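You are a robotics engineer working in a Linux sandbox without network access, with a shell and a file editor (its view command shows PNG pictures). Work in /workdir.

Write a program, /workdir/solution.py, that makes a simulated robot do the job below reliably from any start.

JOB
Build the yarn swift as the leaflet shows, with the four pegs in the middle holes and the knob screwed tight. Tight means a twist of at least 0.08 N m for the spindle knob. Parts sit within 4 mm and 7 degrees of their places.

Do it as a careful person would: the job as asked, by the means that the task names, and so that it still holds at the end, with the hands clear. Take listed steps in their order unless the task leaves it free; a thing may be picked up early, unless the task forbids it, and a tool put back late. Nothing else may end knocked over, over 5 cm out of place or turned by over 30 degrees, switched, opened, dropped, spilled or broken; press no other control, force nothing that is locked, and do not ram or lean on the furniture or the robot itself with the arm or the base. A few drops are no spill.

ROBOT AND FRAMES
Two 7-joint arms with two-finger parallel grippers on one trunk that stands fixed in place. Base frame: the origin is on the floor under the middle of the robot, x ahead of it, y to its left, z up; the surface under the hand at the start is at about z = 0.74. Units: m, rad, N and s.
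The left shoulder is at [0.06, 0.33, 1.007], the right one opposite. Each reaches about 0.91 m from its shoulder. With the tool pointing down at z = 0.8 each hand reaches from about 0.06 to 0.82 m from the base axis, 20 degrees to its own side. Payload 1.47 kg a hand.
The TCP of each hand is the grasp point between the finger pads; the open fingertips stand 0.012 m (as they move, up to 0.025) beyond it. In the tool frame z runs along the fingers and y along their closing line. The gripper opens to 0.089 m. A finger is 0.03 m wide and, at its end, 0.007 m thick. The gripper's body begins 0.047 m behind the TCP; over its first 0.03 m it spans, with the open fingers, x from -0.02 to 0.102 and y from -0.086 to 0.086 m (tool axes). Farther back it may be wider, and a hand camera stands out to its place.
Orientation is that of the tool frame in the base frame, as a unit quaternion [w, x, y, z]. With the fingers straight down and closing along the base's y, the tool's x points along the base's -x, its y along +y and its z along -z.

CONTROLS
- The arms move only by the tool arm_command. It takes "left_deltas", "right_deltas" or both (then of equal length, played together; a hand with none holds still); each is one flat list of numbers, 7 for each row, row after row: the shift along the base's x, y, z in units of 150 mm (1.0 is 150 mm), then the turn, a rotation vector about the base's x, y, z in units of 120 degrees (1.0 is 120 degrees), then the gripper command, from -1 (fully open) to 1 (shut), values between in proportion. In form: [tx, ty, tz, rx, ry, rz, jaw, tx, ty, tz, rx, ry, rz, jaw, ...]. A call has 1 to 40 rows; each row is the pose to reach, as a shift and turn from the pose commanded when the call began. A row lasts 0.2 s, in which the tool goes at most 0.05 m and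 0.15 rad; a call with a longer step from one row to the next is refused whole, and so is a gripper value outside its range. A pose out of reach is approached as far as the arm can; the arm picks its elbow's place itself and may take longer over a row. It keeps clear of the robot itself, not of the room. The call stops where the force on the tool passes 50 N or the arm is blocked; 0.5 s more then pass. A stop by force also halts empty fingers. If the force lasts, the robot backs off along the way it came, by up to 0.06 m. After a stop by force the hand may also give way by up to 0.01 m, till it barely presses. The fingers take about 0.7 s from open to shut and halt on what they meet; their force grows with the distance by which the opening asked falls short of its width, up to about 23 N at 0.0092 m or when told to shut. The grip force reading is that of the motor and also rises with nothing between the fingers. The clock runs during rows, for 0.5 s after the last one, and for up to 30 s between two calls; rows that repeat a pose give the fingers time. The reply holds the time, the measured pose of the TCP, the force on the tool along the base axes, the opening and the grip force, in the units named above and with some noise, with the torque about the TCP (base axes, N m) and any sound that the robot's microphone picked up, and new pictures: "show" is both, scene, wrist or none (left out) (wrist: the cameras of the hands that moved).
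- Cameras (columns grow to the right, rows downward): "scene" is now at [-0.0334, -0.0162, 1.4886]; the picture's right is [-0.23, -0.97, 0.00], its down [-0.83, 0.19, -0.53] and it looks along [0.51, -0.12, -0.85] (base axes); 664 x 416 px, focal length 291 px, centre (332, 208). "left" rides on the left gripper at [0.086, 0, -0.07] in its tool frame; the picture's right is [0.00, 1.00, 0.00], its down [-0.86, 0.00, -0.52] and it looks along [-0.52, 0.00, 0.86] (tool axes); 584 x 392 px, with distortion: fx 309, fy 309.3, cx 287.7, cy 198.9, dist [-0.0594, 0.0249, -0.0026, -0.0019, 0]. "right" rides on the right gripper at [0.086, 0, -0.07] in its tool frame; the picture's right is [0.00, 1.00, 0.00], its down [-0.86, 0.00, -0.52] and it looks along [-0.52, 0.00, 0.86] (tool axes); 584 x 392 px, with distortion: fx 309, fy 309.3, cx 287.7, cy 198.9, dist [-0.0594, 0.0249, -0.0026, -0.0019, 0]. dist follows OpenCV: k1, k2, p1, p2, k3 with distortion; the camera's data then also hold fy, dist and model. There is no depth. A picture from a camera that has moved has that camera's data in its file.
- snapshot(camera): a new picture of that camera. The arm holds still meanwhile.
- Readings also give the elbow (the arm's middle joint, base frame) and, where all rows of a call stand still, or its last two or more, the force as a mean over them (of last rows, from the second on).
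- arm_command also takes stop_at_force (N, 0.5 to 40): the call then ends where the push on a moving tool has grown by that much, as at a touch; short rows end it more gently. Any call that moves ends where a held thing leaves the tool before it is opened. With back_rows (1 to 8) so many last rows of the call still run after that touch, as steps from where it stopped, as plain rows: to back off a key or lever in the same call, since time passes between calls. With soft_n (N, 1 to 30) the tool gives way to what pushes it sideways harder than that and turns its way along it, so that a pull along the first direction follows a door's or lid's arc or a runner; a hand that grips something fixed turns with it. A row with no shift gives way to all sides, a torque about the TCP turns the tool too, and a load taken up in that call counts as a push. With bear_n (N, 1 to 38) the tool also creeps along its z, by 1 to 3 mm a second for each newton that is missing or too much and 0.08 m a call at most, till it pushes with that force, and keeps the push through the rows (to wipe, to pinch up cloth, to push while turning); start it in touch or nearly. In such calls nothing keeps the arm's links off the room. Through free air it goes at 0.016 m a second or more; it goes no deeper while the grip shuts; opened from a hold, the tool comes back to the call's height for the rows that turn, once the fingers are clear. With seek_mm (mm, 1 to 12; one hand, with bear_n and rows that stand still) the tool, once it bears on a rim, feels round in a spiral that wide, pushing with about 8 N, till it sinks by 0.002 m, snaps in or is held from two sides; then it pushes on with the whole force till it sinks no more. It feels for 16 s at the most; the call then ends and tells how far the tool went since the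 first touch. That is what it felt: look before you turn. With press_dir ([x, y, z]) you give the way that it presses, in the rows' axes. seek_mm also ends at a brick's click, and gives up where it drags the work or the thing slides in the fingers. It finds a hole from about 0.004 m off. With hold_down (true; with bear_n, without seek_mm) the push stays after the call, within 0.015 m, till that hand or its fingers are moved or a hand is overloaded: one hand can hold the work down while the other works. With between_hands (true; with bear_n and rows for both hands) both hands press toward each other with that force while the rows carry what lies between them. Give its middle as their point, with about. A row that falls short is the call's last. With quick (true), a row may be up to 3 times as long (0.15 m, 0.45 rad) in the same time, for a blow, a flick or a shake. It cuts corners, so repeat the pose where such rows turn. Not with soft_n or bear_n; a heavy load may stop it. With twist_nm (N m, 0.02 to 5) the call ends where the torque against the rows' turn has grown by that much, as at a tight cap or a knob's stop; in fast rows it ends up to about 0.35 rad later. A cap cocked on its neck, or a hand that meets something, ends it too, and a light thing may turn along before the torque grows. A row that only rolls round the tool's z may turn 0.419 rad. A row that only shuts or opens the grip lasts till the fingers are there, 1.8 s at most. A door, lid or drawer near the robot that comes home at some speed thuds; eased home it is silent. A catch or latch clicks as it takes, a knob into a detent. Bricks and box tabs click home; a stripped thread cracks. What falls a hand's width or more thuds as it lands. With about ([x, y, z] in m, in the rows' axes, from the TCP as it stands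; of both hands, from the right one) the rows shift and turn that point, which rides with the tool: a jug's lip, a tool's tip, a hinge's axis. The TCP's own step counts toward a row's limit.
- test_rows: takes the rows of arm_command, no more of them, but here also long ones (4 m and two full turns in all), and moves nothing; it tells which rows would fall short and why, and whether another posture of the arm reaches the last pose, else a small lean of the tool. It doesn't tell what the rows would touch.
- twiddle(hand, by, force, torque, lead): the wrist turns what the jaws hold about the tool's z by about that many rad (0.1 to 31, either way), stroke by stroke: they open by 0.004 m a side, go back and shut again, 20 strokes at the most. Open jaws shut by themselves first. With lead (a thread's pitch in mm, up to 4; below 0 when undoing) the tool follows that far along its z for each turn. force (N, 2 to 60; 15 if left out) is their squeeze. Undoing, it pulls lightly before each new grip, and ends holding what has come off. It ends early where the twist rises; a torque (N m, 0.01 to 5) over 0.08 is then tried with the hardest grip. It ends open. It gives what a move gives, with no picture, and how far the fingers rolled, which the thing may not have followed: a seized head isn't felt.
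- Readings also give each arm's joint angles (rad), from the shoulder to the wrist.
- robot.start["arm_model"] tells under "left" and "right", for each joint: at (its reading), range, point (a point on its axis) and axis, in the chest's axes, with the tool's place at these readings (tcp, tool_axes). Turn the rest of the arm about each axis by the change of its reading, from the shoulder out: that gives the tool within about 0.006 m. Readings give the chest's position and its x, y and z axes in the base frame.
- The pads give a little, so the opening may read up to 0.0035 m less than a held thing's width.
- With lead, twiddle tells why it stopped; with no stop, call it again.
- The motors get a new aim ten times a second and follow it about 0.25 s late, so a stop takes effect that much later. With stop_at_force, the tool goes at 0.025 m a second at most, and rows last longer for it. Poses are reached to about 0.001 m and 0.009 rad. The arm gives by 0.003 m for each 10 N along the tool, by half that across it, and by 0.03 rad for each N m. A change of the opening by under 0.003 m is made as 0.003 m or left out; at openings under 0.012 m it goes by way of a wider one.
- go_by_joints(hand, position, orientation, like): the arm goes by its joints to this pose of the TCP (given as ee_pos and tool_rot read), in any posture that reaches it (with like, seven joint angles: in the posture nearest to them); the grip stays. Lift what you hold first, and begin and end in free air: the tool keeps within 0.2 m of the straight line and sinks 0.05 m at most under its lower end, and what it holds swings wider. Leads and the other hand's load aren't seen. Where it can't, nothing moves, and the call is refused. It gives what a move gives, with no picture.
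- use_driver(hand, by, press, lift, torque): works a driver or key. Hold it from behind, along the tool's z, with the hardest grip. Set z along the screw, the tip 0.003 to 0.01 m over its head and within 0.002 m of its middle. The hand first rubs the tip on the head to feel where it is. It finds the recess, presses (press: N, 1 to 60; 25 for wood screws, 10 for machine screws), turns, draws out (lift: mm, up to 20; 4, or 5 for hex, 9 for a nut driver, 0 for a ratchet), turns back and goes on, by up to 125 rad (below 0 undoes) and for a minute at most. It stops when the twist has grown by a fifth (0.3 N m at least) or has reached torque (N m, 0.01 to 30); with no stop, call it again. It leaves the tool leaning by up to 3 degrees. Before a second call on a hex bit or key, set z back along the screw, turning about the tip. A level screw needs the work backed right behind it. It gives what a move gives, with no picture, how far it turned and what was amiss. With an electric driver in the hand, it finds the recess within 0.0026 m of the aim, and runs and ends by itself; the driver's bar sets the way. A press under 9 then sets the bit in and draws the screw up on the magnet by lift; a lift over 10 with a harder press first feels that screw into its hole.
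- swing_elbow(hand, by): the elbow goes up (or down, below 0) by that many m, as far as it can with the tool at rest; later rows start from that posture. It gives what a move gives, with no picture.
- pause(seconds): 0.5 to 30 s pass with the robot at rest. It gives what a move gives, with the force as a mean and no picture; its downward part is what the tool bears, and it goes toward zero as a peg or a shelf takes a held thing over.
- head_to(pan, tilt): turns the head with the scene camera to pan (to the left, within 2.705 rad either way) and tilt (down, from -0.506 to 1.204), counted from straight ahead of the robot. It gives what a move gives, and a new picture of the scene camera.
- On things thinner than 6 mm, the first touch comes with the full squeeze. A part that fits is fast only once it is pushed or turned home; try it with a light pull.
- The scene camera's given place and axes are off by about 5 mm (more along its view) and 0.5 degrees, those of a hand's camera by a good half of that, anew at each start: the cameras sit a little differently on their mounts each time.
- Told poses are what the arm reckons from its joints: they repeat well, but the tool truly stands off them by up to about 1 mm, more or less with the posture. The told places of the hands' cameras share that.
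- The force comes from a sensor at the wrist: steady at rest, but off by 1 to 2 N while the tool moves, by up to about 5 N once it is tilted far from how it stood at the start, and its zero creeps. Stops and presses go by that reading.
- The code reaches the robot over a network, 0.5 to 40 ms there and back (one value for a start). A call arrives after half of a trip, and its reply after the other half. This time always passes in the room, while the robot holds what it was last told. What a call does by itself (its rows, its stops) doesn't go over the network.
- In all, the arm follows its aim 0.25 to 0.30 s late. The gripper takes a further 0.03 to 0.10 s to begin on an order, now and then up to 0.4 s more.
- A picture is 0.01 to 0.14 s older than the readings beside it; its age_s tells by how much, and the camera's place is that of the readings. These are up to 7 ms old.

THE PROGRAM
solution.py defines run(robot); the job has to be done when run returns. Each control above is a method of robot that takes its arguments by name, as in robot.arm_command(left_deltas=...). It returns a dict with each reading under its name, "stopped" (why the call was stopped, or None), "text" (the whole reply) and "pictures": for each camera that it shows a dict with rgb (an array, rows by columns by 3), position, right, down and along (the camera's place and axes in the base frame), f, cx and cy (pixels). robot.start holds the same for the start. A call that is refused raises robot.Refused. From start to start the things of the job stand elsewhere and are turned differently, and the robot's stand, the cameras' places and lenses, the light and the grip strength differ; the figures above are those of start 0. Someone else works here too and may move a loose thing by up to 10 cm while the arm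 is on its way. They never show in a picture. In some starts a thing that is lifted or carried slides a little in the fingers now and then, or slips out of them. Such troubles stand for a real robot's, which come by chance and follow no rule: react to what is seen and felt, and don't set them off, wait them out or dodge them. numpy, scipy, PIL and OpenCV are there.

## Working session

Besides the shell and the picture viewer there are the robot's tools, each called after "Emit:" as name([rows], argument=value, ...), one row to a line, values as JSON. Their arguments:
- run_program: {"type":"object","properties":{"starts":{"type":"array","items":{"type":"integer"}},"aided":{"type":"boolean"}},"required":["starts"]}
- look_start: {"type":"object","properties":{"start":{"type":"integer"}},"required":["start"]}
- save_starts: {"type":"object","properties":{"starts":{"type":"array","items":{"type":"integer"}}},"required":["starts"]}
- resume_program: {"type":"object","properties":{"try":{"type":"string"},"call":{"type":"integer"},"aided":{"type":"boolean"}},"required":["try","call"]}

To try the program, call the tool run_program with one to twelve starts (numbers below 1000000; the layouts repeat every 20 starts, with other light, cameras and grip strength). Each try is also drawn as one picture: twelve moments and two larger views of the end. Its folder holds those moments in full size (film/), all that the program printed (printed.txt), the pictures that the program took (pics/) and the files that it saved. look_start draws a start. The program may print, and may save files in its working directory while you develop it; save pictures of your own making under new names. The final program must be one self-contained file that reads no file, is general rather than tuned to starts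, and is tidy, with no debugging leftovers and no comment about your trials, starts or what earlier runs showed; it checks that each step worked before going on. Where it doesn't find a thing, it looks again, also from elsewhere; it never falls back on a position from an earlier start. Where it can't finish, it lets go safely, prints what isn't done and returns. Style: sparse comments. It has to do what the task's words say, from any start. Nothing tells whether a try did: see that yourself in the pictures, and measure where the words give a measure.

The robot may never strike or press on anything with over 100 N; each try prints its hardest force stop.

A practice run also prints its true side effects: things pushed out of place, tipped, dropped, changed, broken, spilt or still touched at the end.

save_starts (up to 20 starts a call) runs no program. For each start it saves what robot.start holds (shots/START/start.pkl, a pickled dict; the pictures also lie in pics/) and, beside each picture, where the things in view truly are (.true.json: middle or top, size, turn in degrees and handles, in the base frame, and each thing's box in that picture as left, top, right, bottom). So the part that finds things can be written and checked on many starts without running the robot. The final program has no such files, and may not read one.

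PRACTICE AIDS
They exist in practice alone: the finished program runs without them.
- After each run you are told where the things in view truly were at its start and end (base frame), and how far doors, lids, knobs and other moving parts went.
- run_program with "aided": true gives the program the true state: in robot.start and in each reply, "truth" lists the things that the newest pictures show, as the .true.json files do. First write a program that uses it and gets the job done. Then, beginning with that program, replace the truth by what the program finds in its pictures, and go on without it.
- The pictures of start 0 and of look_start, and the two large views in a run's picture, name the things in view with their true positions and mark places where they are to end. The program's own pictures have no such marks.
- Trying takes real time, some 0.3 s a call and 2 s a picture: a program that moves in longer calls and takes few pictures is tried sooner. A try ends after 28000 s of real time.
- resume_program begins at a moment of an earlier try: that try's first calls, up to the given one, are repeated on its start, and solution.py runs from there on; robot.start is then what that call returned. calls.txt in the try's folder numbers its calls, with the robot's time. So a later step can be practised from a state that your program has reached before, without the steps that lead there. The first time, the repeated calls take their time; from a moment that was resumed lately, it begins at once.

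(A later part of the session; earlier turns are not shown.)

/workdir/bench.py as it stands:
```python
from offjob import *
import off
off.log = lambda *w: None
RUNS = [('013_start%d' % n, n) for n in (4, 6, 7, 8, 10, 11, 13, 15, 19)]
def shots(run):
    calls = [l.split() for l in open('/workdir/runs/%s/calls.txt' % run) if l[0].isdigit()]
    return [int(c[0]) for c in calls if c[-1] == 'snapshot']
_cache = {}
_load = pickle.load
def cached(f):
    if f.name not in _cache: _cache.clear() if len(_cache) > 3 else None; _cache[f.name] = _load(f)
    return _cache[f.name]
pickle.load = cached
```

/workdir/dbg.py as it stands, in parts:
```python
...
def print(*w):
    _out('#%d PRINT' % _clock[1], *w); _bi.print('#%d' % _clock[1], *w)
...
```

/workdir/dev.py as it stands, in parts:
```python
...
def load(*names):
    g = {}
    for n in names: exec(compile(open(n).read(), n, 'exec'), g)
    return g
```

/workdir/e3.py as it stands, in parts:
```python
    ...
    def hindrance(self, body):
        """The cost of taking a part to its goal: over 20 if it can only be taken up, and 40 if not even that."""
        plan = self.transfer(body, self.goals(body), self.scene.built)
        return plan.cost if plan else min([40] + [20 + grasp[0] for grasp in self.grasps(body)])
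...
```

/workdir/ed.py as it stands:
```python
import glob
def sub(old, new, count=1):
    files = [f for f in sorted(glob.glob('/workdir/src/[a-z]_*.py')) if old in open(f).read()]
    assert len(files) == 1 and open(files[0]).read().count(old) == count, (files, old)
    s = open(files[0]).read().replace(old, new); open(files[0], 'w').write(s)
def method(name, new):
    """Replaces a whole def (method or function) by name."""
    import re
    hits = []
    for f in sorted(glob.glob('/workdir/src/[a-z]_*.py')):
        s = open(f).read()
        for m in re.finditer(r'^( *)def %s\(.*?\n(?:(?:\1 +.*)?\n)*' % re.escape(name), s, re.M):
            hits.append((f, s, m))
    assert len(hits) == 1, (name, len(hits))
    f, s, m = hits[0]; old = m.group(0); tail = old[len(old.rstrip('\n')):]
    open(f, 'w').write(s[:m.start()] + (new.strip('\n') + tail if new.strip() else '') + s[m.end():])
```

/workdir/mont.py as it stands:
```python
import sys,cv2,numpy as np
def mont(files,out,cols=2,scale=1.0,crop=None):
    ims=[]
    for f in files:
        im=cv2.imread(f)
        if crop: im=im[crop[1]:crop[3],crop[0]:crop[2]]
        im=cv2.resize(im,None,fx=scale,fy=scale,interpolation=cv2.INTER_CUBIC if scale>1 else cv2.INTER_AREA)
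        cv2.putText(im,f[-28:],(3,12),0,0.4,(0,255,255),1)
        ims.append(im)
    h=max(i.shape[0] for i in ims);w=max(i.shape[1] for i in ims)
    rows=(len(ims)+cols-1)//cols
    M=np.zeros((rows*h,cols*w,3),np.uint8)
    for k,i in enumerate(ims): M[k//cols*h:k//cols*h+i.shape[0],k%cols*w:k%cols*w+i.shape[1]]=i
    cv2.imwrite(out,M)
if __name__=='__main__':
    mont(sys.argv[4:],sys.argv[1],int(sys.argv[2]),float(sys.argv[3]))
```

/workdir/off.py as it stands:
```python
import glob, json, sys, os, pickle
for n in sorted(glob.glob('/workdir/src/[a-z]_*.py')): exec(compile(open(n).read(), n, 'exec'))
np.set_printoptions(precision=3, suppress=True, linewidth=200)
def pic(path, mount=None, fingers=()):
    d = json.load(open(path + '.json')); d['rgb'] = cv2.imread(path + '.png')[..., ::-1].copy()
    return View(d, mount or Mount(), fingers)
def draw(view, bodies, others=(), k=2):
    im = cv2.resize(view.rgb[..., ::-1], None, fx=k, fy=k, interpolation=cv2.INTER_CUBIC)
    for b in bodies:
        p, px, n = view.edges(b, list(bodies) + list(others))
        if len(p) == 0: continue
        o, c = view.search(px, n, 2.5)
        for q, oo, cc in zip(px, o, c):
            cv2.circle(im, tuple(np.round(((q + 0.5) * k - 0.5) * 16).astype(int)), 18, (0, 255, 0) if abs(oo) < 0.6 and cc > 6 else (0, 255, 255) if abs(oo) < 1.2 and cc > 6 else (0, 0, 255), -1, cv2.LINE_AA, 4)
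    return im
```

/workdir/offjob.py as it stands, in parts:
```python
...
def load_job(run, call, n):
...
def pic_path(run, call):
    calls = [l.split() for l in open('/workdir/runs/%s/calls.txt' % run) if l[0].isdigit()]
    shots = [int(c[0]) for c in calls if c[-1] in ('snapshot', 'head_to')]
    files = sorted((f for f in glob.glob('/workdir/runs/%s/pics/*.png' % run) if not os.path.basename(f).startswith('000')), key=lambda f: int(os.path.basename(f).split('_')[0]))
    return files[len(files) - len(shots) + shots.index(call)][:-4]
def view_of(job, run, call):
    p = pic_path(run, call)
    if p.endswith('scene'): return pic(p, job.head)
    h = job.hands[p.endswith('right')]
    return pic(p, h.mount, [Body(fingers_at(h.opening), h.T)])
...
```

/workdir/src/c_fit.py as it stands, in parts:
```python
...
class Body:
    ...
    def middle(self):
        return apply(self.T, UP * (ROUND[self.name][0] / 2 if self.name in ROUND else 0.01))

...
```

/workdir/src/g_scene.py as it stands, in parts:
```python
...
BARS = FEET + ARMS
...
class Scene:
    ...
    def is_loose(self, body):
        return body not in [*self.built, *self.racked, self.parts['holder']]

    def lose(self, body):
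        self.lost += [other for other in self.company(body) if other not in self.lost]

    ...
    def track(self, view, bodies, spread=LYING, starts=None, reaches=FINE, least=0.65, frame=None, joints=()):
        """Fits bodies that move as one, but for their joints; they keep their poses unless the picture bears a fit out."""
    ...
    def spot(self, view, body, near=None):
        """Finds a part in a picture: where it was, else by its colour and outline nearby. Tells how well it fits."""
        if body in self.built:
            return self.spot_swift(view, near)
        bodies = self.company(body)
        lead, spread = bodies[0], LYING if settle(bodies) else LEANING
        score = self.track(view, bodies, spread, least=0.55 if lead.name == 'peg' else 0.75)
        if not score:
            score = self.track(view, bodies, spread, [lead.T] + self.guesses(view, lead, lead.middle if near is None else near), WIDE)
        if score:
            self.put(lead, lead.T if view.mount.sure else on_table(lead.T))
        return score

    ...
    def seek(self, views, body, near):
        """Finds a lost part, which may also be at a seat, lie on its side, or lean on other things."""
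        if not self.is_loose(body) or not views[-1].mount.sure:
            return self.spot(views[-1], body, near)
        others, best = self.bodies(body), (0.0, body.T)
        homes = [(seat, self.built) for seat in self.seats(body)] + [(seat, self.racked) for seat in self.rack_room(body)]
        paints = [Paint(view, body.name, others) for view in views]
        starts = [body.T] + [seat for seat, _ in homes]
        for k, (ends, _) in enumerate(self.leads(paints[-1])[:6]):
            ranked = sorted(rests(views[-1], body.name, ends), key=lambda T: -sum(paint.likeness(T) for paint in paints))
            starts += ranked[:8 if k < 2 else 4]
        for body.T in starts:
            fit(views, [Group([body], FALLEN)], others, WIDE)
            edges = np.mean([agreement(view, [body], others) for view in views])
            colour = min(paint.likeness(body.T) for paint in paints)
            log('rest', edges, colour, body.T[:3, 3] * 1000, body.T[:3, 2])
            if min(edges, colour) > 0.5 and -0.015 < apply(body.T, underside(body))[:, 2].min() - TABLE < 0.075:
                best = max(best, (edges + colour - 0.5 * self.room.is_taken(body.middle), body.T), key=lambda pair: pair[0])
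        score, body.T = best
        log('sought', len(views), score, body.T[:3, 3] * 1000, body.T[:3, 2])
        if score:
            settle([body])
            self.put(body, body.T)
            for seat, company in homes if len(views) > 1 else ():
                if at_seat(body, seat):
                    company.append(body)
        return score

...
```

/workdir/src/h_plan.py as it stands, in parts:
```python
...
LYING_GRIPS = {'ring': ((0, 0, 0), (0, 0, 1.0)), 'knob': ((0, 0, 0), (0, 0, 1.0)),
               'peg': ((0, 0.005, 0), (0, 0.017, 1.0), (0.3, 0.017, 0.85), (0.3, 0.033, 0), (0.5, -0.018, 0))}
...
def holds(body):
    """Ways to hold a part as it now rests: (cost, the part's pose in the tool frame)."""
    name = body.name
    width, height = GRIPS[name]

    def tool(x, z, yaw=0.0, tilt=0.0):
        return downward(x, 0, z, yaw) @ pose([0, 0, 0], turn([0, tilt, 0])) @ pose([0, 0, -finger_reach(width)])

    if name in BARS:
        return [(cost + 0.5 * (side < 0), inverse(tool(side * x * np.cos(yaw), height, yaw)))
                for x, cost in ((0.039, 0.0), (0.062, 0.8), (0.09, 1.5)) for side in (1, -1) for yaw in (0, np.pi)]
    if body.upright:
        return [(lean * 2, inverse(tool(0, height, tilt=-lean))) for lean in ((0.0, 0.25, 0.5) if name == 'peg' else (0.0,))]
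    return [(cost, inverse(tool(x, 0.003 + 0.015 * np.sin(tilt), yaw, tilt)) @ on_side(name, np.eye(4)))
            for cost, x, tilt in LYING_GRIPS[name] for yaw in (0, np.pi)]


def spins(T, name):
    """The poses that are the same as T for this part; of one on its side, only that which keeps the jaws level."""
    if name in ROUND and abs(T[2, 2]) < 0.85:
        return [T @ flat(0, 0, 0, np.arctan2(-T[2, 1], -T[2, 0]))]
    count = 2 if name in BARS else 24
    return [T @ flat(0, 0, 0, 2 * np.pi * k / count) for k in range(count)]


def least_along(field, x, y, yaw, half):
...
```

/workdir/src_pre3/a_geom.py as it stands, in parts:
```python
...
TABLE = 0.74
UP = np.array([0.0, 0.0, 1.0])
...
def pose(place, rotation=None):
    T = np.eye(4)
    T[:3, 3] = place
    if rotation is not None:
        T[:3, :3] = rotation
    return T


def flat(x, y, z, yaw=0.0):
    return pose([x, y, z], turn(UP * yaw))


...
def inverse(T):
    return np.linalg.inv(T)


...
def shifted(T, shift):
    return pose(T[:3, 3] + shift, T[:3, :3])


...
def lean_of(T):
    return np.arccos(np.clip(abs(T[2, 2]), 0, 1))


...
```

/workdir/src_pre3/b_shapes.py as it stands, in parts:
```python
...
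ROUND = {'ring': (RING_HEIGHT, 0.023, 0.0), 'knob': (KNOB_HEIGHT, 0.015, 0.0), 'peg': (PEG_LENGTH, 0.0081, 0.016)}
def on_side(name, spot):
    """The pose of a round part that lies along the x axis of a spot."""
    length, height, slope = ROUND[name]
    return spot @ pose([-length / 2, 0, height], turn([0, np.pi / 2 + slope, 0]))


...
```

```bash
cd /workdir/runs/021_start8 && python3 ../../mont.py ../../v/a.png 3 0.5 t032.jpg t033.jpg t043.jpg t051.jpg t098.jpg t121.jpg; cd ../..; python3 - <<'EOF'
from offjob import *
from mont import mont
mont([pic_path('021_start8',c)+'.png' for c in (343,345,359,364,366,369)],'v/b.png',3,1.0)
a=cv2.imread('v/a.png'); b=cv2.imread('v/b.png'); cv2.imwrite('v/a.png',np.vstack([b,a]))
EOF
```

```text
(no output)
```

View /workdir/v/a.png

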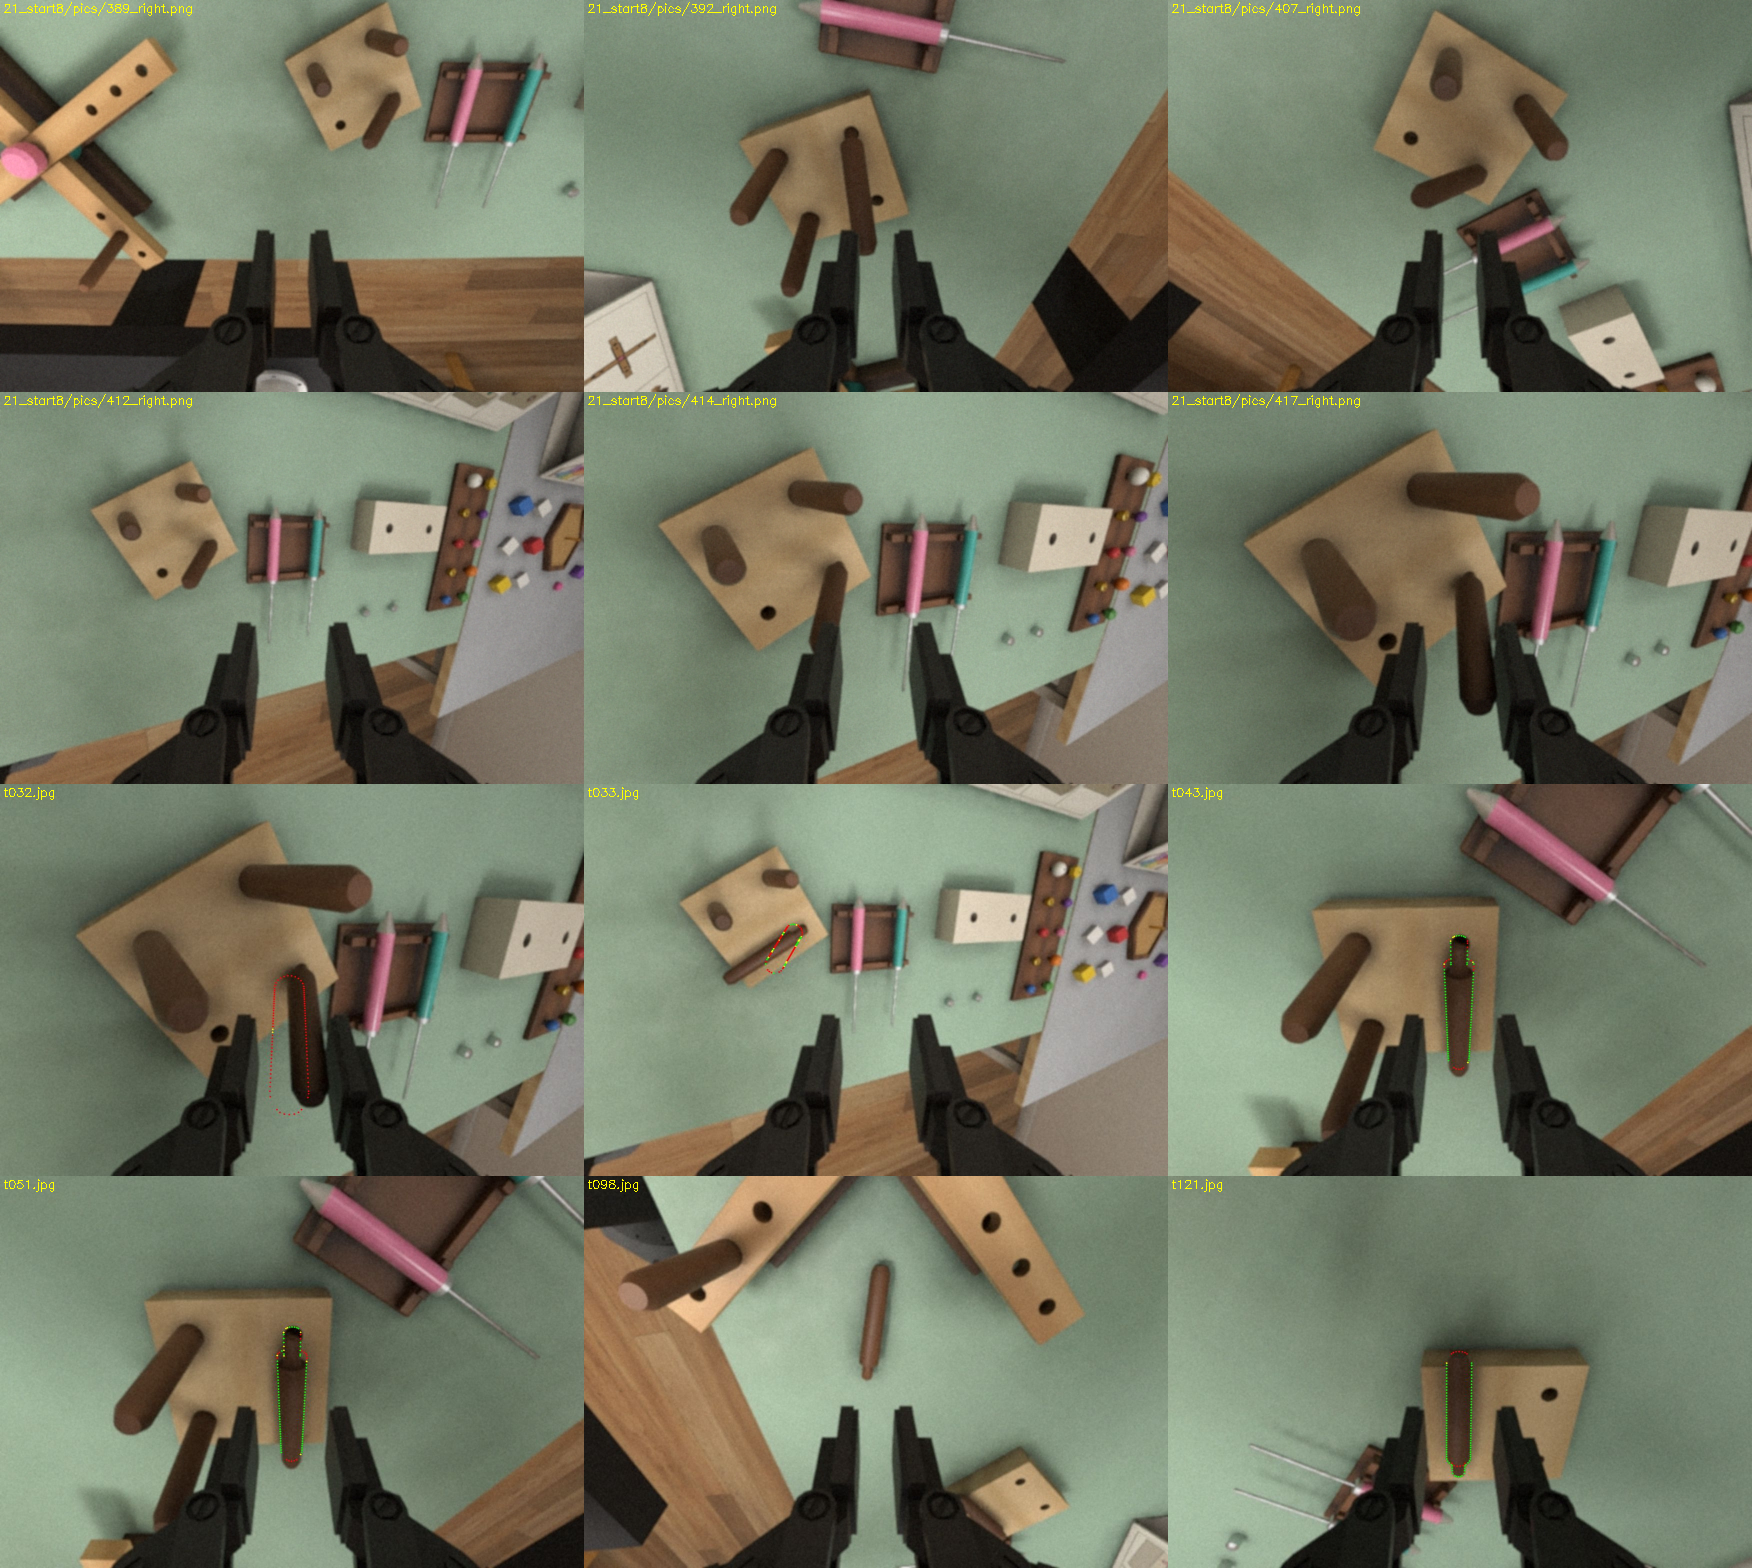

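```bash
cd /workdir && cat > e5.py <<'EOF'
from ed import *
method('spins', '''
def spins(T, name):
    """The poses that are the same as T for this part; of one that leans or lies, only those that keep the jaws level."""
    count = 2 if name in BARS else 24
    if name in ROUND and lean_of(T) > 0.1:
        T, count = T @ flat(0, 0, 0, np.arctan2(-T[2, 1], -T[2, 0])), 1 + (abs(T[2, 2]) > 0.85)
    return [T @ flat(0, 0, 0, 2 * np.pi * k / count) for k in range(count)]
''')
sub('''    return [(cost, inverse(tool(x, 0.003 + 0.015 * np.sin(tilt), yaw, tilt)) @ on_side(name, np.eye(4)))
            for cost, x, tilt in LYING_GRIPS[name] for yaw in (0, np.pi)]
''', '''    lifts = (0.0, 0.0025) if body.middle[2] > TABLE + ROUND[name][1] + 0.003 else (0.0,)
    return [(cost + 600 * lift, inverse(tool(x, 0.003 + lift + 0.015 * np.sin(tilt), yaw, tilt)) @ on_side(name, np.eye(4)))
            for cost, x, tilt in LYING_GRIPS[name] for yaw in (0, np.pi) for lift in lifts]
''')
sub('''        score = self.track(view, bodies, spread, least=0.55 if lead.name == 'peg' else 0.75)
''', '''        if lead.name == 'peg':
            score = self.track(view, bodies, spread, [lead.T @ pose(UP * z) for z in (0, 0.003, -0.003, 0.006, -0.006)], (6, 3, 2, 2), 0.55)
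        else:
            score = self.track(view, bodies, spread, least=0.75)
''')
sub('''        starts = [body.T] + [seat for seat, _ in homes]
''', '''        starts = [shifted(body.T, (views[0].T[:3, 3] - body.middle) * k) for k in (0, 0.04, -0.04, 0.08, -0.08)]
        starts += [seat for seat, _ in homes]
''')
EOF
python3 e5.py && cat > t22.py <<'EOF'
from bench import *
import offjob, time, sys
off.log = offjob._log
run='021_start8'
for cs in ([343,345],[357,359]):
    job=load_job(run,cs[-1],8); sc=job.scene; body=[p for p in sc.pegs if sc.is_loose(p)][0]
    vs=[view_of(load_job(run,c,8),run,c) for c in cs]; sc.lose(body)
    print(cs, sc.seek(vs,body,body.middle))
st=pickle.load(open('runs/%s/states.pkl'%run,'rb'))
good=load_job(run,379,8).scene; T0=[p for p in good.pegs if good.is_loose(p)][0].T
for c in [c for c in shots(run) if 380<c<406 or 517<c<522]:
    job=load_job(run,c,8); sc=job.scene; body=[p for p in sc.pegs if sc.is_loose(p)][0]; body.T=T0
    off.log=lambda *a:None
    print(c, sc.spot(view_of(job,run,c),body), body.middle*1000, job.planner.hindrance(body))
EOF
python3 t22.py | grep -v "^rest\|^seated"
```

```text
sought 2 1.6540985533610453 [ 617.981 -460.332  758.377] [-0.214  0.454  0.865]
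[343, 345] 1.6540985533610453
sought 2 1.5505729212227843 [ 619.066 -460.703  757.854] [-0.228  0.456  0.86 ]
[357, 359] 1.5505729212227843
382 0.8183122345883223 [ 599.549 -429.059  768.881] 2.6088296456215705
384 0.7687618139127378 [ 598.873 -428.496  768.542] 2.649585656555999
389 0.8738689964796725 [ 599.934 -429.051  769.119] 1.5004662227644925
391 0.8662217363890252 [ 599.069 -428.516  769.621] 1.3464090411762224
394 0.8739033449029222 [ 599.64  -428.899  769.048] 1.4827869418792954
396 0.866336316158685 [ 598.9   -428.388  769.593] 1.355468119284819
399 0.8738688004606543 [ 599.841 -428.715  769.006] 1.4964825428951487
401 0.8673041333136984 [ 598.948 -428.076  769.445] 1.3460112831360032
404 0.8738478971495984 [ 599.683 -428.807  768.962] 1.4647459607002111
520 0.7517666969872868 [ 599.616 -429.427  769.467] 1.4605405862621894
```

```bash
cd /workdir && ls && wc -l src/*.py && cat mk.sh && cat inj.py && cat dbg.py
```

```text
__pycache__
base.py
bench.py
dbg.py
dev.py
e1.py
e2.py
e3.py
e4.py
e5.py
ed.py
inj.py
lg.sh
mk.sh
mont.py
off.py
offjob.py
pics
plot.py
runs
shots
solution.py
sp.py
src
src_012
src_013
src_pre1
src_pre3
start0
t1.py
t10.py
t11.py
t12.py
t12b.py
t13.py
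t14.py
t15.py
t16.py
t17.py
t18.py
t19.py
t2.py
t20.py
t21.py
t22.py
t3.py
t4.py
t5.py
t6.py
t7.py
t8.py
t9.py
v
x1.py
x2.py
x3.py
   84 src/a_geom.py
  151 src/b_shapes.py
  171 src/c_fit.py
  153 src/d_find.py
  169 src/e_hand.py
   86 src/f_room.py
  276 src/g_scene.py
  284 src/h_plan.py
  529 src/i_job.py
 1903 total
cd /workdir; cat src/[a-z]_*.py > solution.py; [ "$1" = final ] || cat dbg.py $1 >> solution.py; python3 -m py_compile solution.py

_follow = Hand.follow
def _inj_follow(self, poses, **o):
    if self.held and INJ and len(poses) > 6 and not o and apart(poses[0], poses[-1]) > 0.03:
        hit = [i for i in INJ if i[0] == self.held.name]
        if hit:
            INJ.remove(hit[0])
            if hit[0][1] >= 0:
                k = min(int(len(poses) * hit[0][1]), 34); poses = poses[:k + 5]
                _out('INJECT drop', self.held.name, poses[min(k, len(poses) - 1)][:3, 3])
                self.jaw = np.where(np.arange(len(poses)) >= k, float(1 - 2 * (self.opening + 0.006) / 0.089), 1.0)
                self.play([T[:3, 3] - self.T[:3, 3] for T in poses], [turn_vector(T[:3, :3] @ self.T[:3, :3].T) for T in poses])
                self.jaw = 1.0; self.play(np.zeros((2, 3)), np.zeros((2, 3)))
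                return True
    return _follow(self, poses, **o)
Hand.follow = _inj_follow


import pickle as _pk, os as _os, time as _time, builtins as _bi, traceback as _tb
np.set_printoptions(precision=2, suppress=True, linewidth=220)
_n = [0]
_clock = [0.0, 0]
_job = [None]
_logf = open('log.txt', 'w')
def _out(*w):
    _bi.print(*w, file=_logf, flush=True)
def print(*w):
    _out('#%d PRINT' % _clock[1], *w); _bi.print('#%d' % _clock[1], *w)
def _draw(view, bodies, others, k=2):
    im = cv2.resize(view.rgb[..., ::-1], None, fx=k, fy=k, interpolation=cv2.INTER_CUBIC)
    for b in bodies:
        p, px, n = view.edges(b, list(bodies) + list(others))
        if len(p) == 0: continue
        o, c = view.search(px, n, 2.5)
        for q, oo, cc in zip(px, o, c):
            cv2.circle(im, tuple(np.round(((q + 0.5) * k - 0.5) * 16).astype(int)), 18, (0, 255, 0) if abs(oo) < 0.6 and cc > 6 else (0, 255, 255) if abs(oo) < 1.2 and cc > 6 else (0, 0, 255), -1, cv2.LINE_AA, 4)
    return im
def _state(job):
    sc = job.scene; all_ = [*sc.parts.values(), *sc.pegs]
    ix = lambda l: [all_.index(b) for b in l]
    return dict(head=(job.head.T, job.head.sure), T=[b.T for b in all_], built=ix(sc.built), racked=ix(sc.racked), lost=ix(sc.lost),
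                room={k: (np.float16(v) if isinstance(v, np.ndarray) and v.ndim == 2 else v) for k, v in vars(sc.room).items()} if sc.room else None,
                job={k: v for k, v in vars(job).items() if isinstance(v, (bool, int, float, np.bool_))},
                hands=[dict(mount=h.mount.T, calibrated=h.mount.sure, taken=h.taken, missed=list(h.missed), jaw=h.jaw, hold=h.hold, T=h.T, opening=h.opening, held=all_.index(h.held) if h.held else None) for h in job.hands])
def _restore(job, st):
    sc = job.scene; all_ = [*sc.parts.values(), *sc.pegs]
    for b, T in zip(all_, st['T']): b.T = T
    sc.built, sc.racked, sc.lost = ([all_[i] for i in st[k]] for k in ('built', 'racked', 'lost'))
    if st['room']:
        sc.room = Room.__new__(Room); vars(sc.room).update({k: (np.float32(v) if isinstance(v, np.ndarray) else v) for k, v in st['room'].items()})
    vars(job).update(st['job']); job.head.T, job.head.sure = st.get('head', (np.eye(4), False))
    for h, d in zip(job.hands, st['hands']):
        h.mount.T, h.mount.sure, h.jaw, h.hold, h.taken = d['mount'], d['calibrated'], d['jaw'], d['hold'], d.get('taken')
        h.held = None if d['held'] is None else all_[d['held']]
_states = {}
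_rooms = {}
def _checkpoint():
    st = _state(_job[0]); key = id(_job[0].scene.room)
    if st['room']: st['room'] = _rooms.setdefault(key, (st['room'], _job[0].scene.room))[0]
    _states[_clock[1]] = st
def log(*w):
    if w[0] == 'track':
        _, view, bodies, others, (score, Ts) = w
        for b, T in zip(bodies, Ts): b.T = T
        _n[0] += 1
        _out('   [%d] track %s%s %.2f' % (_n[0], bodies[0].name, '+%d' % (len(bodies) - 1) if len(bodies) > 1 else '', score), bodies[0].T[:3, 3].round(4) * 1000, '%.1f' % np.degrees(yaw_of(bodies[0].T)))
        if score < 0.7 and not (len(bodies) == 1 and bodies[0] in _job[0].scene.built and bodies[0].name in BARS):
            cv2.imwrite('t%03d.jpg' % _n[0], _draw(view, bodies, others), [cv2.IMWRITE_JPEG_QUALITY, 80])
        return
    if w[0] == 'rest' or w[0] == 'seated' and np.abs(w[2]).max() > 15: return
    if w[0] == 'trouble':
        if not isinstance(w[1], Trouble): _out(_tb.format_exc())
        return
    if w[0] == 'step': _checkpoint()
    _out('#%d %.0fs' % (_clock[1], _clock[0]), *[round(float(x), 3) if isinstance(x, (float, np.floating)) else x for x in w])
class _Proxy:
    def __init__(s, r): s.__dict__['r'] = r
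    def __getattr__(s, k):
        f = getattr(s.r, k)
        if k in ('start', 'Refused'): return f
        def g(**kw):
            out = f(**kw); _clock[1] += 1; _clock[0] = out.get('clock', _clock[0])
            extra = [l for l in out['text'].split('\n') if not l.startswith(('left', 'right', 'chest', 'head', 'clock', 'taken'))]
            extra = [l for l in extra if 'changed by as much' not in l and 'torque grew' not in l and 'so far' not in l]
            if extra: _out('   !!', _clock[1], k, extra)
            if k == 'snapshot': _checkpoint()
            return out
        return g
_RESUME = None
def run(robot):
    t0 = _time.time()
    job = _job[0] = Job(_Proxy(robot))
    try:
        if _RESUME:
            _restore(job, _pk.load(open('/workdir/runs/%s/states.pkl' % _RESUME[0], 'rb'))[_RESUME[1]]); _clock[1] = _RESUME[1]
            for h in job.hands: h.note(robot.start)
            if '_resumed' in globals(): _resumed(job)
        job.build()
    finally:
        _pk.dump(_states, open('states.pkl', 'wb'))
        _out('wall %.0f s, cpu %.0f s' % (_time.time() - t0, _time.process_time()))
```

```bash
cd /workdir && cat src/a_*.py src/b_*.py src/c_*.py
```

```text
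"""Builds the yarn swift: crossed feet, spacer ring, crossed arms, knob, and a peg in each middle hole."""
from collections import Counter, namedtuple
from contextlib import suppress
from itertools import combinations, product

import cv2
import numpy as np
from scipy.spatial.transform import Rotation

TABLE = 0.74
UP = np.array([0.0, 0.0, 1.0])
DOWN = np.diag([-1.0, 1.0, -1.0])


# ---------------------------------------------------------------- geometry

def turn(vector):
    return cv2.Rodrigues(np.asarray(vector, float))[0]


def turn_vector(matrix):
    return Rotation.from_matrix(matrix).as_rotvec()


def pose(place, rotation=None):
    T = np.eye(4)
    T[:3, 3] = place
    if rotation is not None:
        T[:3, :3] = rotation
    return T


def flat(x, y, z, yaw=0.0):
    return pose([x, y, z], turn(UP * yaw))


def downward(x, y, z, yaw):
    return pose([x, y, z], turn(UP * yaw) @ DOWN)


def inverse(T):
    return np.linalg.inv(T)


def apply(T, points):
    return np.asarray(points, float) @ T[:3, :3].T + T[:3, 3]


def shifted(T, shift):
    return pose(T[:3, 3] + shift, T[:3, :3])


def at_height(T, z):
    return shifted(T, UP * (z - T[2, 3]))


def on_table(T):
    return flat(*T[:2, 3], TABLE, yaw_of(T))


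def yaw_of(T):
    return np.arctan2(-T[0, 1], T[1, 1])


def lean_of(T):
    return np.arccos(np.clip(abs(T[2, 2]), 0, 1))


def wrap(angle, period=2 * np.pi):
    return (angle + period / 2) % period - period / 2


def unit(v):
    return v / np.maximum(np.linalg.norm(v, axis=-1, keepdims=True), 1e-12)


def apart(A, B):
    return np.linalg.norm(A[:2, 3] - B[:2, 3])


def cheapest(options):
    """The option whose first item, its cost, is least."""
    return min(options, key=lambda option: option[0])


# ---------------------------------------------------------------- shapes

CREASE, OUTLINE, HOLE = 0, 1, 2


class Shape:
    """Edges to look for in pictures, and solids that hide them. The origin is the middle of the underside."""

    def __init__(self):
        self.rows, self.boxes, self.drums, self.flanks = [], [], [], []

    def edge(self, point, along, face_a, face_b, depth_a=1.0, depth_b=1.0, kind=0):
        self.rows.append(np.r_[point, along, face_a, face_b, depth_a, depth_b, kind])

    def line(self, a, b, *faces):
        a, b = np.array(a, float), np.array(b, float)
        count = max(2, int(np.linalg.norm(b - a) / 0.004))
        for t in (np.arange(count) + 0.75) / (count + 0.5):
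            self.edge(a + (b - a) * t, unit(b - a), *faces)

    def circle(self, x, z, radius, face_a, face_b, kind):
        count = int(np.clip(radius * 3200, 16, 56))
        for angle in np.arange(count) * 2 * np.pi / count:
            out = np.array([np.cos(angle), np.sin(angle), 0])
            self.edge([x, 0, z] + out * radius, np.cross(UP, out),
                      out * face_a[0] + UP * face_a[1], out * face_b[0] + UP * face_b[1], kind=kind)

    def hole(self, x, z, radius, facing=1):
        self.circle(x, z, radius, (0, facing), (0, facing), HOLE)
        return self

    def turned(self, profile):
        """A round body from its (radius, z) profile, bottom to top."""
        profile = np.array(profile, float)
        steps = unit(np.diff(profile, axis=0))
        normals = [(0, -1)] + [(s[1], -s[0]) for s in steps] + [(0, 1)]
        for i, (radius, z) in enumerate(profile):
            self.circle(0, z, radius, normals[i], normals[i + 1], OUTLINE)
        for (r0, z0), (r1, z1) in zip(profile, profile[1:]):
            self.drums.append((z0, z1, min(r0, r1)))
            if z1 - z0 > 0.005:
                self.flanks.append((r0, z0, r1, z1))
        return self

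    def block(self, x0, x1, width, z0, z1):
        self.boxes.append((np.array([x0, -width / 2, z0]), np.array([x1, width / 2, z1])))

    def edges(self, eye):
        """Points, tangents and kinds of the edges that face a camera at eye."""
        rows = np.array(self.rows)
        sight = eye - rows[:, :3]
        square = (sight ** 2).sum(1)
        seen = [(sight * rows[:, 6 + 3 * i:9 + 3 * i]).sum(1) * rows[:, 12 + i] / square for i in (0, 1)]
        thin = [(s > -0.001) & (s < 0.011) for s in seen]
        outline = (seen[0] > 0) != (seen[1] > 0)
        keep = (np.maximum(*seen) > 0) & (outline | (rows[:, 14] != OUTLINE))
        keep &= (rows[:, 14] != CREASE) | ~(thin[0] | thin[1])
        points, tangents = [rows[keep, :3]], [rows[keep, 3:6]]
        kinds = [np.where(outline, OUTLINE, rows[:, 14])[keep]]
        reach, bearing = np.hypot(*eye[:2]), np.arctan2(eye[1], eye[0])
        for r0, z0, r1, z1 in self.flanks:
            cosine = (r0 + (r1 - r0) * (eye[2] - z0) / (z1 - z0)) / max(reach, 1e-6)
            if abs(cosine) < 0.95:
                count = max(3, int((z1 - z0) / 0.002))
                t = ((np.arange(count) + 0.5) / count)[:, None]
                for angle in (bearing - np.arccos(cosine), bearing + np.arccos(cosine)):
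                    out = np.array([np.cos(angle), np.sin(angle), 0])
                    a, b = out * r0 + UP * z0, out * r1 + UP * z1
                    points.append(a + (b - a) * t)
                    tangents.append(np.tile(unit(b - a), (count, 1)))
                    kinds.append(np.full(count, OUTLINE))
        return np.vstack(points), np.vstack(tangents), np.concatenate(kinds)

    def hulls(self):
        """The corners of each convex solid."""
        ring = np.array([[np.cos(a), np.sin(a), 0] for a in np.arange(12) * np.pi / 6])
        hulls = [np.array(np.meshgrid(*zip(low, high))).reshape(3, -1).T for low, high in self.boxes]
        return hulls + [np.vstack([ring * r + UP * z0, ring * r + UP * z1]) for z0, z1, r in self.drums]

    def hides(self, points, eye, grow):
        """Which points lie behind the solids, grown by a margin."""
        ray = eye - points
        ray = np.where(np.abs(ray) < 1e-9, 1e-9, ray)
        hidden = np.zeros(len(points), bool)
        for low, high in self.boxes:
            a, b = (low - grow - points) / ray, (high + grow - points) / ray
            hidden |= np.maximum(np.minimum(a, b).max(1), 0) < np.minimum(np.maximum(a, b).min(1), 1)
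        for z0, z1, radius in self.drums:
            a, b = (z0 - grow - points[:, 2]) / ray[:, 2], (z1 + grow - points[:, 2]) / ray[:, 2]
            first, last = np.maximum(np.minimum(a, b), 0), np.minimum(np.maximum(a, b), 1)
            t = np.clip(-(points[:, :2] * ray[:, :2]).sum(1) / (ray[:, :2] ** 2).sum(1), first, last)
            near = np.linalg.norm(points[:, :2] + ray[:, :2] * t[:, None], axis=1)
            hidden |= (first < last) & (near < radius + grow)
        return hidden


def plank(length, width, height, notch=0.0, notch_up=True, holes=(), bore=0.0):
    """A bar with a half-lap notch in its middle."""
    shape = Shape()
    X, Y, Z = np.eye(3)
    l, w, n, half = length / 2, width / 2, notch / 2, height / 2
    cut, whole, way = (height, 0.0, Z) if notch_up else (0.0, height, -Z)
    for s in (-1, 1):
        shape.block(*sorted((s * n, s * l)), width, 0, height)
        shape.line([-l, s * w, whole], [l, s * w, whole], -way, s * Y, width, height)
        for z, face in ((cut, way), (whole, -way)):
            shape.line([s * l, -w, z], [s * l, w, z], face, s * X, length, height)
        for t in (-1, 1):
            shape.line([s * n, t * w, cut], [s * l, t * w, cut], way, t * Y, width, height)
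            shape.line([s * l, t * w, 0], [s * l, t * w, height], s * X, t * Y, width, length)
        if notch:
            shape.line([s * n, -w, cut], [s * n, w, cut], way, -s * X, length, half)
            shape.line([-n, s * w, half], [n, s * w, half], way, s * Y, width, half)
    shape.block(-n - 0.001, n + 0.001, width, *sorted((whole, half)))
    for x, radius in holes:
        shape.hole(x, height, radius)
    if bore:
        shape.hole(0, half if notch_up else height, bore)
    return shape


FOOT, ARM = (0.22, 0.036, 0.018), (0.32, 0.030, 0.016)
RING_HEIGHT, KNOB_HEIGHT, PEG_LENGTH, TENON, SPINDLE = 0.020, 0.022, 0.090, 0.015, 0.0648
HOLDER, HOLDER_PITCH, MIDDLE_HOLE, THREAD = (0.096, 0.096, 0.022), 0.056, 0.11, 0.009
ARM_HOLES = [(s * x, 0.00475) for x in (0.08, MIDDLE_HOLE, 0.14) for s in (-1, 1)]
SHAPES = {
    'spindle foot': plank(*FOOT, notch=0.0392).hole(0, SPINDLE, 0.003),
    'cross foot': plank(*FOOT, notch=0.0392, notch_up=False, bore=0.00455),
    'ring': Shape().turned([(0.0213, 0), (0.023, 0.0018), (0.023, 0.0182), (0.0213, RING_HEIGHT)]).hole(0, 0.0195, 0.0047),
    'lower arm': plank(*ARM, notch=0.0326, holes=ARM_HOLES, bore=0.0045),
    'upper arm': plank(*ARM, notch=0.0326, notch_up=False, holes=ARM_HOLES, bore=0.0045),
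    'knob': Shape().turned([(0.009, 0), (0.015, 0.005), (0.015, 0.018), (0.011, KNOB_HEIGHT)]),
    'holder': plank(*HOLDER),
    'peg': Shape().turned([(0.0034, 0), (0.0043, 0.0015), (0.0043, TENON - 1e-5), (0.0079, TENON),
                           (0.0068, 0.085), (0.0045, PEG_LENGTH)]),
}
SHAPES['spindle foot'].drums.append((0.009, SPINDLE, 0.004))
# length of a round part, and how it lies on its side: the height of its axis at the bottom end, and its slope
ROUND = {'ring': (RING_HEIGHT, 0.023, 0.0), 'knob': (KNOB_HEIGHT, 0.015, 0.0), 'peg': (PEG_LENGTH, 0.0081, 0.016)}


def on_side(name, spot):
    """The pose of a round part that lies along the x axis of a spot."""
    length, height, slope = ROUND[name]
    return spot @ pose([-length / 2, 0, height], turn([0, np.pi / 2 + slope, 0]))


def upturned(name, spot):
    return spot @ pose([0, 0, ROUND[name][0]], DOWN)


# ---------------------------------------------------------------- cameras and edge fitting

class Body:
    def __init__(self, shape, T, name=''):
        self.shape, self.T, self.name = shape, T, name

    @property
    def middle(self):
        return apply(self.T, UP * (ROUND[self.name][0] / 2 if self.name in ROUND else 0.01))

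    @property
    def upright(self):
        return self.T[2, 2] > 0.85 or self.name not in ROUND


def part(name, T):
    return Body(SHAPES[name], T, name)


def carry(bodies, motion):
    for body in bodies:
        body.T = motion @ body.T


class Mount:
    """How a camera truly sits, against its told place."""
    SPREAD = [0.003] * 3 + [0.006] * 3

    def __init__(self):
        self.T, self.sure = np.eye(4), False


class View:
    """A picture with its camera; fingers hide part of it."""

    def __init__(self, picture, mount, fingers=()):
        self.rgb = np.asarray(picture['rgb'])
        u, _, v = np.linalg.svd(np.array([picture['right'], picture['down'], picture['along']], float).T)
        self.told, self.mount, self.fingers = pose(picture['position'], u @ v), mount, list(fingers)
        self.focal = np.array([picture['f'], picture.get('fy', picture['f'])], float)
        self.centre = np.array([picture['cx'], picture['cy']], float)
        self.dist = np.array(picture.get('dist', np.zeros(5)), float)
        self.size = np.array(self.rgb.shape[1::-1])
        self.smooth = cv2.GaussianBlur(self.rgb.astype(np.float32), (0, 0), 0.7)
        self.tones = self.smooth @ np.float32([[0.33, 1.4, -0.5], [0.33, -1.4, -0.5], [0.33, 0, 1.0]])

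    @property
    def T(self):
        return self.told @ self.mount.T

    def project(self, points):
        local = apply(inverse(self.T), points)
        depth = np.maximum(local[..., 2], 1e-3)
        x, y = local[..., 0] / depth, local[..., 1] / depth
        k1, k2, p1, p2, k3 = self.dist
        r = np.minimum(x * x + y * y, 2.0)
        radial = 1 + r * (k1 + r * (k2 + r * k3))
        bent = np.stack([x * radial + 2 * p1 * x * y + p2 * (r + 2 * np.minimum(x * x, 2)),
                         y * radial + 2 * p2 * x * y + p1 * (r + 2 * np.minimum(y * y, 2))], -1)
        return np.clip(bent * self.focal + self.centre, -2e4, 2e4)

    def sight(self, pixels, z):
        """The points at height z that show at these pixels."""
        local = cv2.undistortPoints(np.reshape((pixels - self.centre) / self.focal, (-1, 1, 2)), np.eye(3), self.dist)[:, 0]
        rays = np.c_[local, np.ones(len(local))] @ self.T[:3, :3].T
        return self.T[:3, 3] + rays * ((z - self.T[2, 3]) / np.minimum(rays[:, 2], -1e-3))[:, None]

    def inside(self, pixels, margin=0):
        return ((pixels >= margin) & (pixels <= self.size - 1 - margin)).all(-1)

    def silhouettes(self, bodies, grow=0):
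        mask = np.zeros(self.rgb.shape[:2], np.uint8)
        for body in bodies:
            for hull in body.shape.hulls():
                cv2.fillConvexPoly(mask, cv2.convexHull(np.int32(self.project(apply(body.T, hull)).round())), 1)
        return cv2.dilate(mask, np.ones((2 * grow + 1, 2 * grow + 1), np.uint8)) > 0

    def edges(self, body, others):
        """The body's visible edge points, with their pixels and picture normals."""
        eye = self.T[:3, 3]
        points, tangents, kinds = body.shape.edges(apply(inverse(body.T), eye))
        points, tangents = apply(body.T, points), tangents @ body.T[:3, :3].T
        pixels = self.project(points)
        along = self.project(points + tangents * 1e-4) - pixels
        keep = self.inside(pixels, 5)
        for other in {body, *others, *self.fingers}:
            back, test = inverse(other.T), keep & (kinds != HOLE) if other is body else keep
            grow = -0.0003 if other is body else 0.0005
            keep[test] = ~other.shape.hides(apply(back, points[test]), apply(back, eye), grow)
        along = unit(along[keep])
        return points[keep], pixels[keep], np.stack([-along[:, 1], along[:, 0]], 1)

    def search(self, pixels, normals, reach):
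        """Offset along each normal to the picture's edge, and that edge's contrast."""
        steps = np.arange(-reach - 1.5, reach + 1.6, 0.5)
        along = normals[:, ::-1] * [1, -1]
        profile = 0
        for side in (-1.0, 0.0, 1.0):
            grid = np.float32((pixels + along * side)[:, None] + normals[:, None] * steps[:, None])
            profile = profile + cv2.remap(self.tones, grid, None, cv2.INTER_CUBIC, borderMode=cv2.BORDER_REPLICATE) / 3
        slope = np.linalg.norm(profile[:, 4:] - profile[:, :-4], axis=2)
        left, middle, right, steps = slope[:, :-2], slope[:, 1:-1], slope[:, 2:], steps[3:-3]
        merit = np.where((middle >= left) & (middle > right), middle, 0) / (1 + (steps / reach) ** 2)
        i, best = np.arange(len(pixels)), merit.argmax(1)
        left, middle, right = left[i, best], middle[i, best], right[i, best]
        offset = steps[best] + 0.25 * np.clip((right - left) / np.maximum(2 * middle - left - right, 1e-6), -1, 1)
        return offset, np.where(merit[i, best] > 0, middle, 0)

    def measure(self, body, others, reach):
        """Per edge point: its place, how its pixel moves with it, offset to the picture's edge, weight."""
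        points, pixels, normals = self.edges(body, others)
        if len(points) == 0:
            return np.zeros((0, 3)), np.zeros((0, 3)), np.zeros(0), np.zeros(0)
        offset, contrast = self.search(pixels, normals, reach)
        slope = np.stack([((self.project(points + e * 1e-5) - pixels) * normals).sum(1) / 1e-5 for e in np.eye(3)], 1)
        return points, slope, offset, np.clip((contrast - 5) / 25, 0, 1)


class Group:
    """Bodies that move as one; spread tells how far they may shift along and turn about the frame's axes."""

    def __init__(self, bodies, spread, frame=None):
        self.bodies, self.spread = list(bodies), np.array(spread, float)
        self.anchor = inverse(bodies[0].T) @ (pose(bodies[0].T[:3, 3]) if frame is None else frame)

    @property
    def frame(self):
        return self.bodies[0].T @ self.anchor


def leverage(frame, points, slope):
    return np.hstack([slope @ frame[:3, :3], np.cross(points - frame[:3, 3], slope) @ frame[:3, :3]])


def fit(views, groups, others=(), reaches=(6, 4, 2.5, 2, 2), with_mount=False):
    """Moves the groups, and the camera's mount if asked, till the edges lie on those of the pictures."""
    bodies = list(dict.fromkeys(body for group in groups for body in group.bodies))
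    spread = np.concatenate([group.spread for group in groups] + [Mount.SPREAD if with_mount else np.zeros(6)])
    moved = np.zeros(len(spread))
    for reach in reaches:
        rows, offsets, weights = [], [], []
        for view in views:
            for body in bodies:
                points, slope, offset, weight = view.measure(body, [*bodies, *others], reach)
                columns = [leverage(group.frame, points, slope) * (body in group.bodies) for group in groups]
                rows.append(np.hstack(columns + [-leverage(view.T, points, slope)]) * spread)
                offsets.append(offset)
                weights.append(weight)
        J, offset, weight = np.vstack(rows), np.concatenate(offsets), np.concatenate(weights)
        step = np.zeros(len(spread))
        for scale in np.geomspace(reach, max(0.5, reach / 5), 6):
            w = weight / (1 + ((offset - J @ step) / scale) ** 2) ** 2
            step = np.linalg.solve(J.T @ (J * w[:, None]) + np.eye(len(spread)), J.T @ (w * offset) - moved)
        moved += step
        changes = [pose(d[:3], turn(d[3:])) for d in (step * spread).reshape(-1, 6)]
        for group, change in zip(groups, changes):
            carry(group.bodies, group.frame @ change @ inverse(group.frame))
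        views[0].mount.T = views[0].mount.T @ changes[-1]


def agreement(view, bodies, others=()):
    """The share of edge points that lie on edges of the picture, in the level direction that is borne out worst."""
    measured = [view.measure(body, [*bodies, *others], 2.5) for body in bodies]
    slope, offset, weight = (np.concatenate([m[i] for m in measured]) for i in (1, 2, 3))
    found = (np.abs(offset) < np.maximum(1.2, 0.0007 * np.linalg.norm(slope, axis=1))) & (weight > 0.04)
    level = unit(slope[:, :2])
    headings = yaw_of(bodies[0].T) + np.array([0, np.pi / 2])
    shares = (level @ np.array([np.cos(headings), np.sin(headings)])) ** 2
    return float((found @ shares / (shares.sum(0) + 1.5)).min())
```

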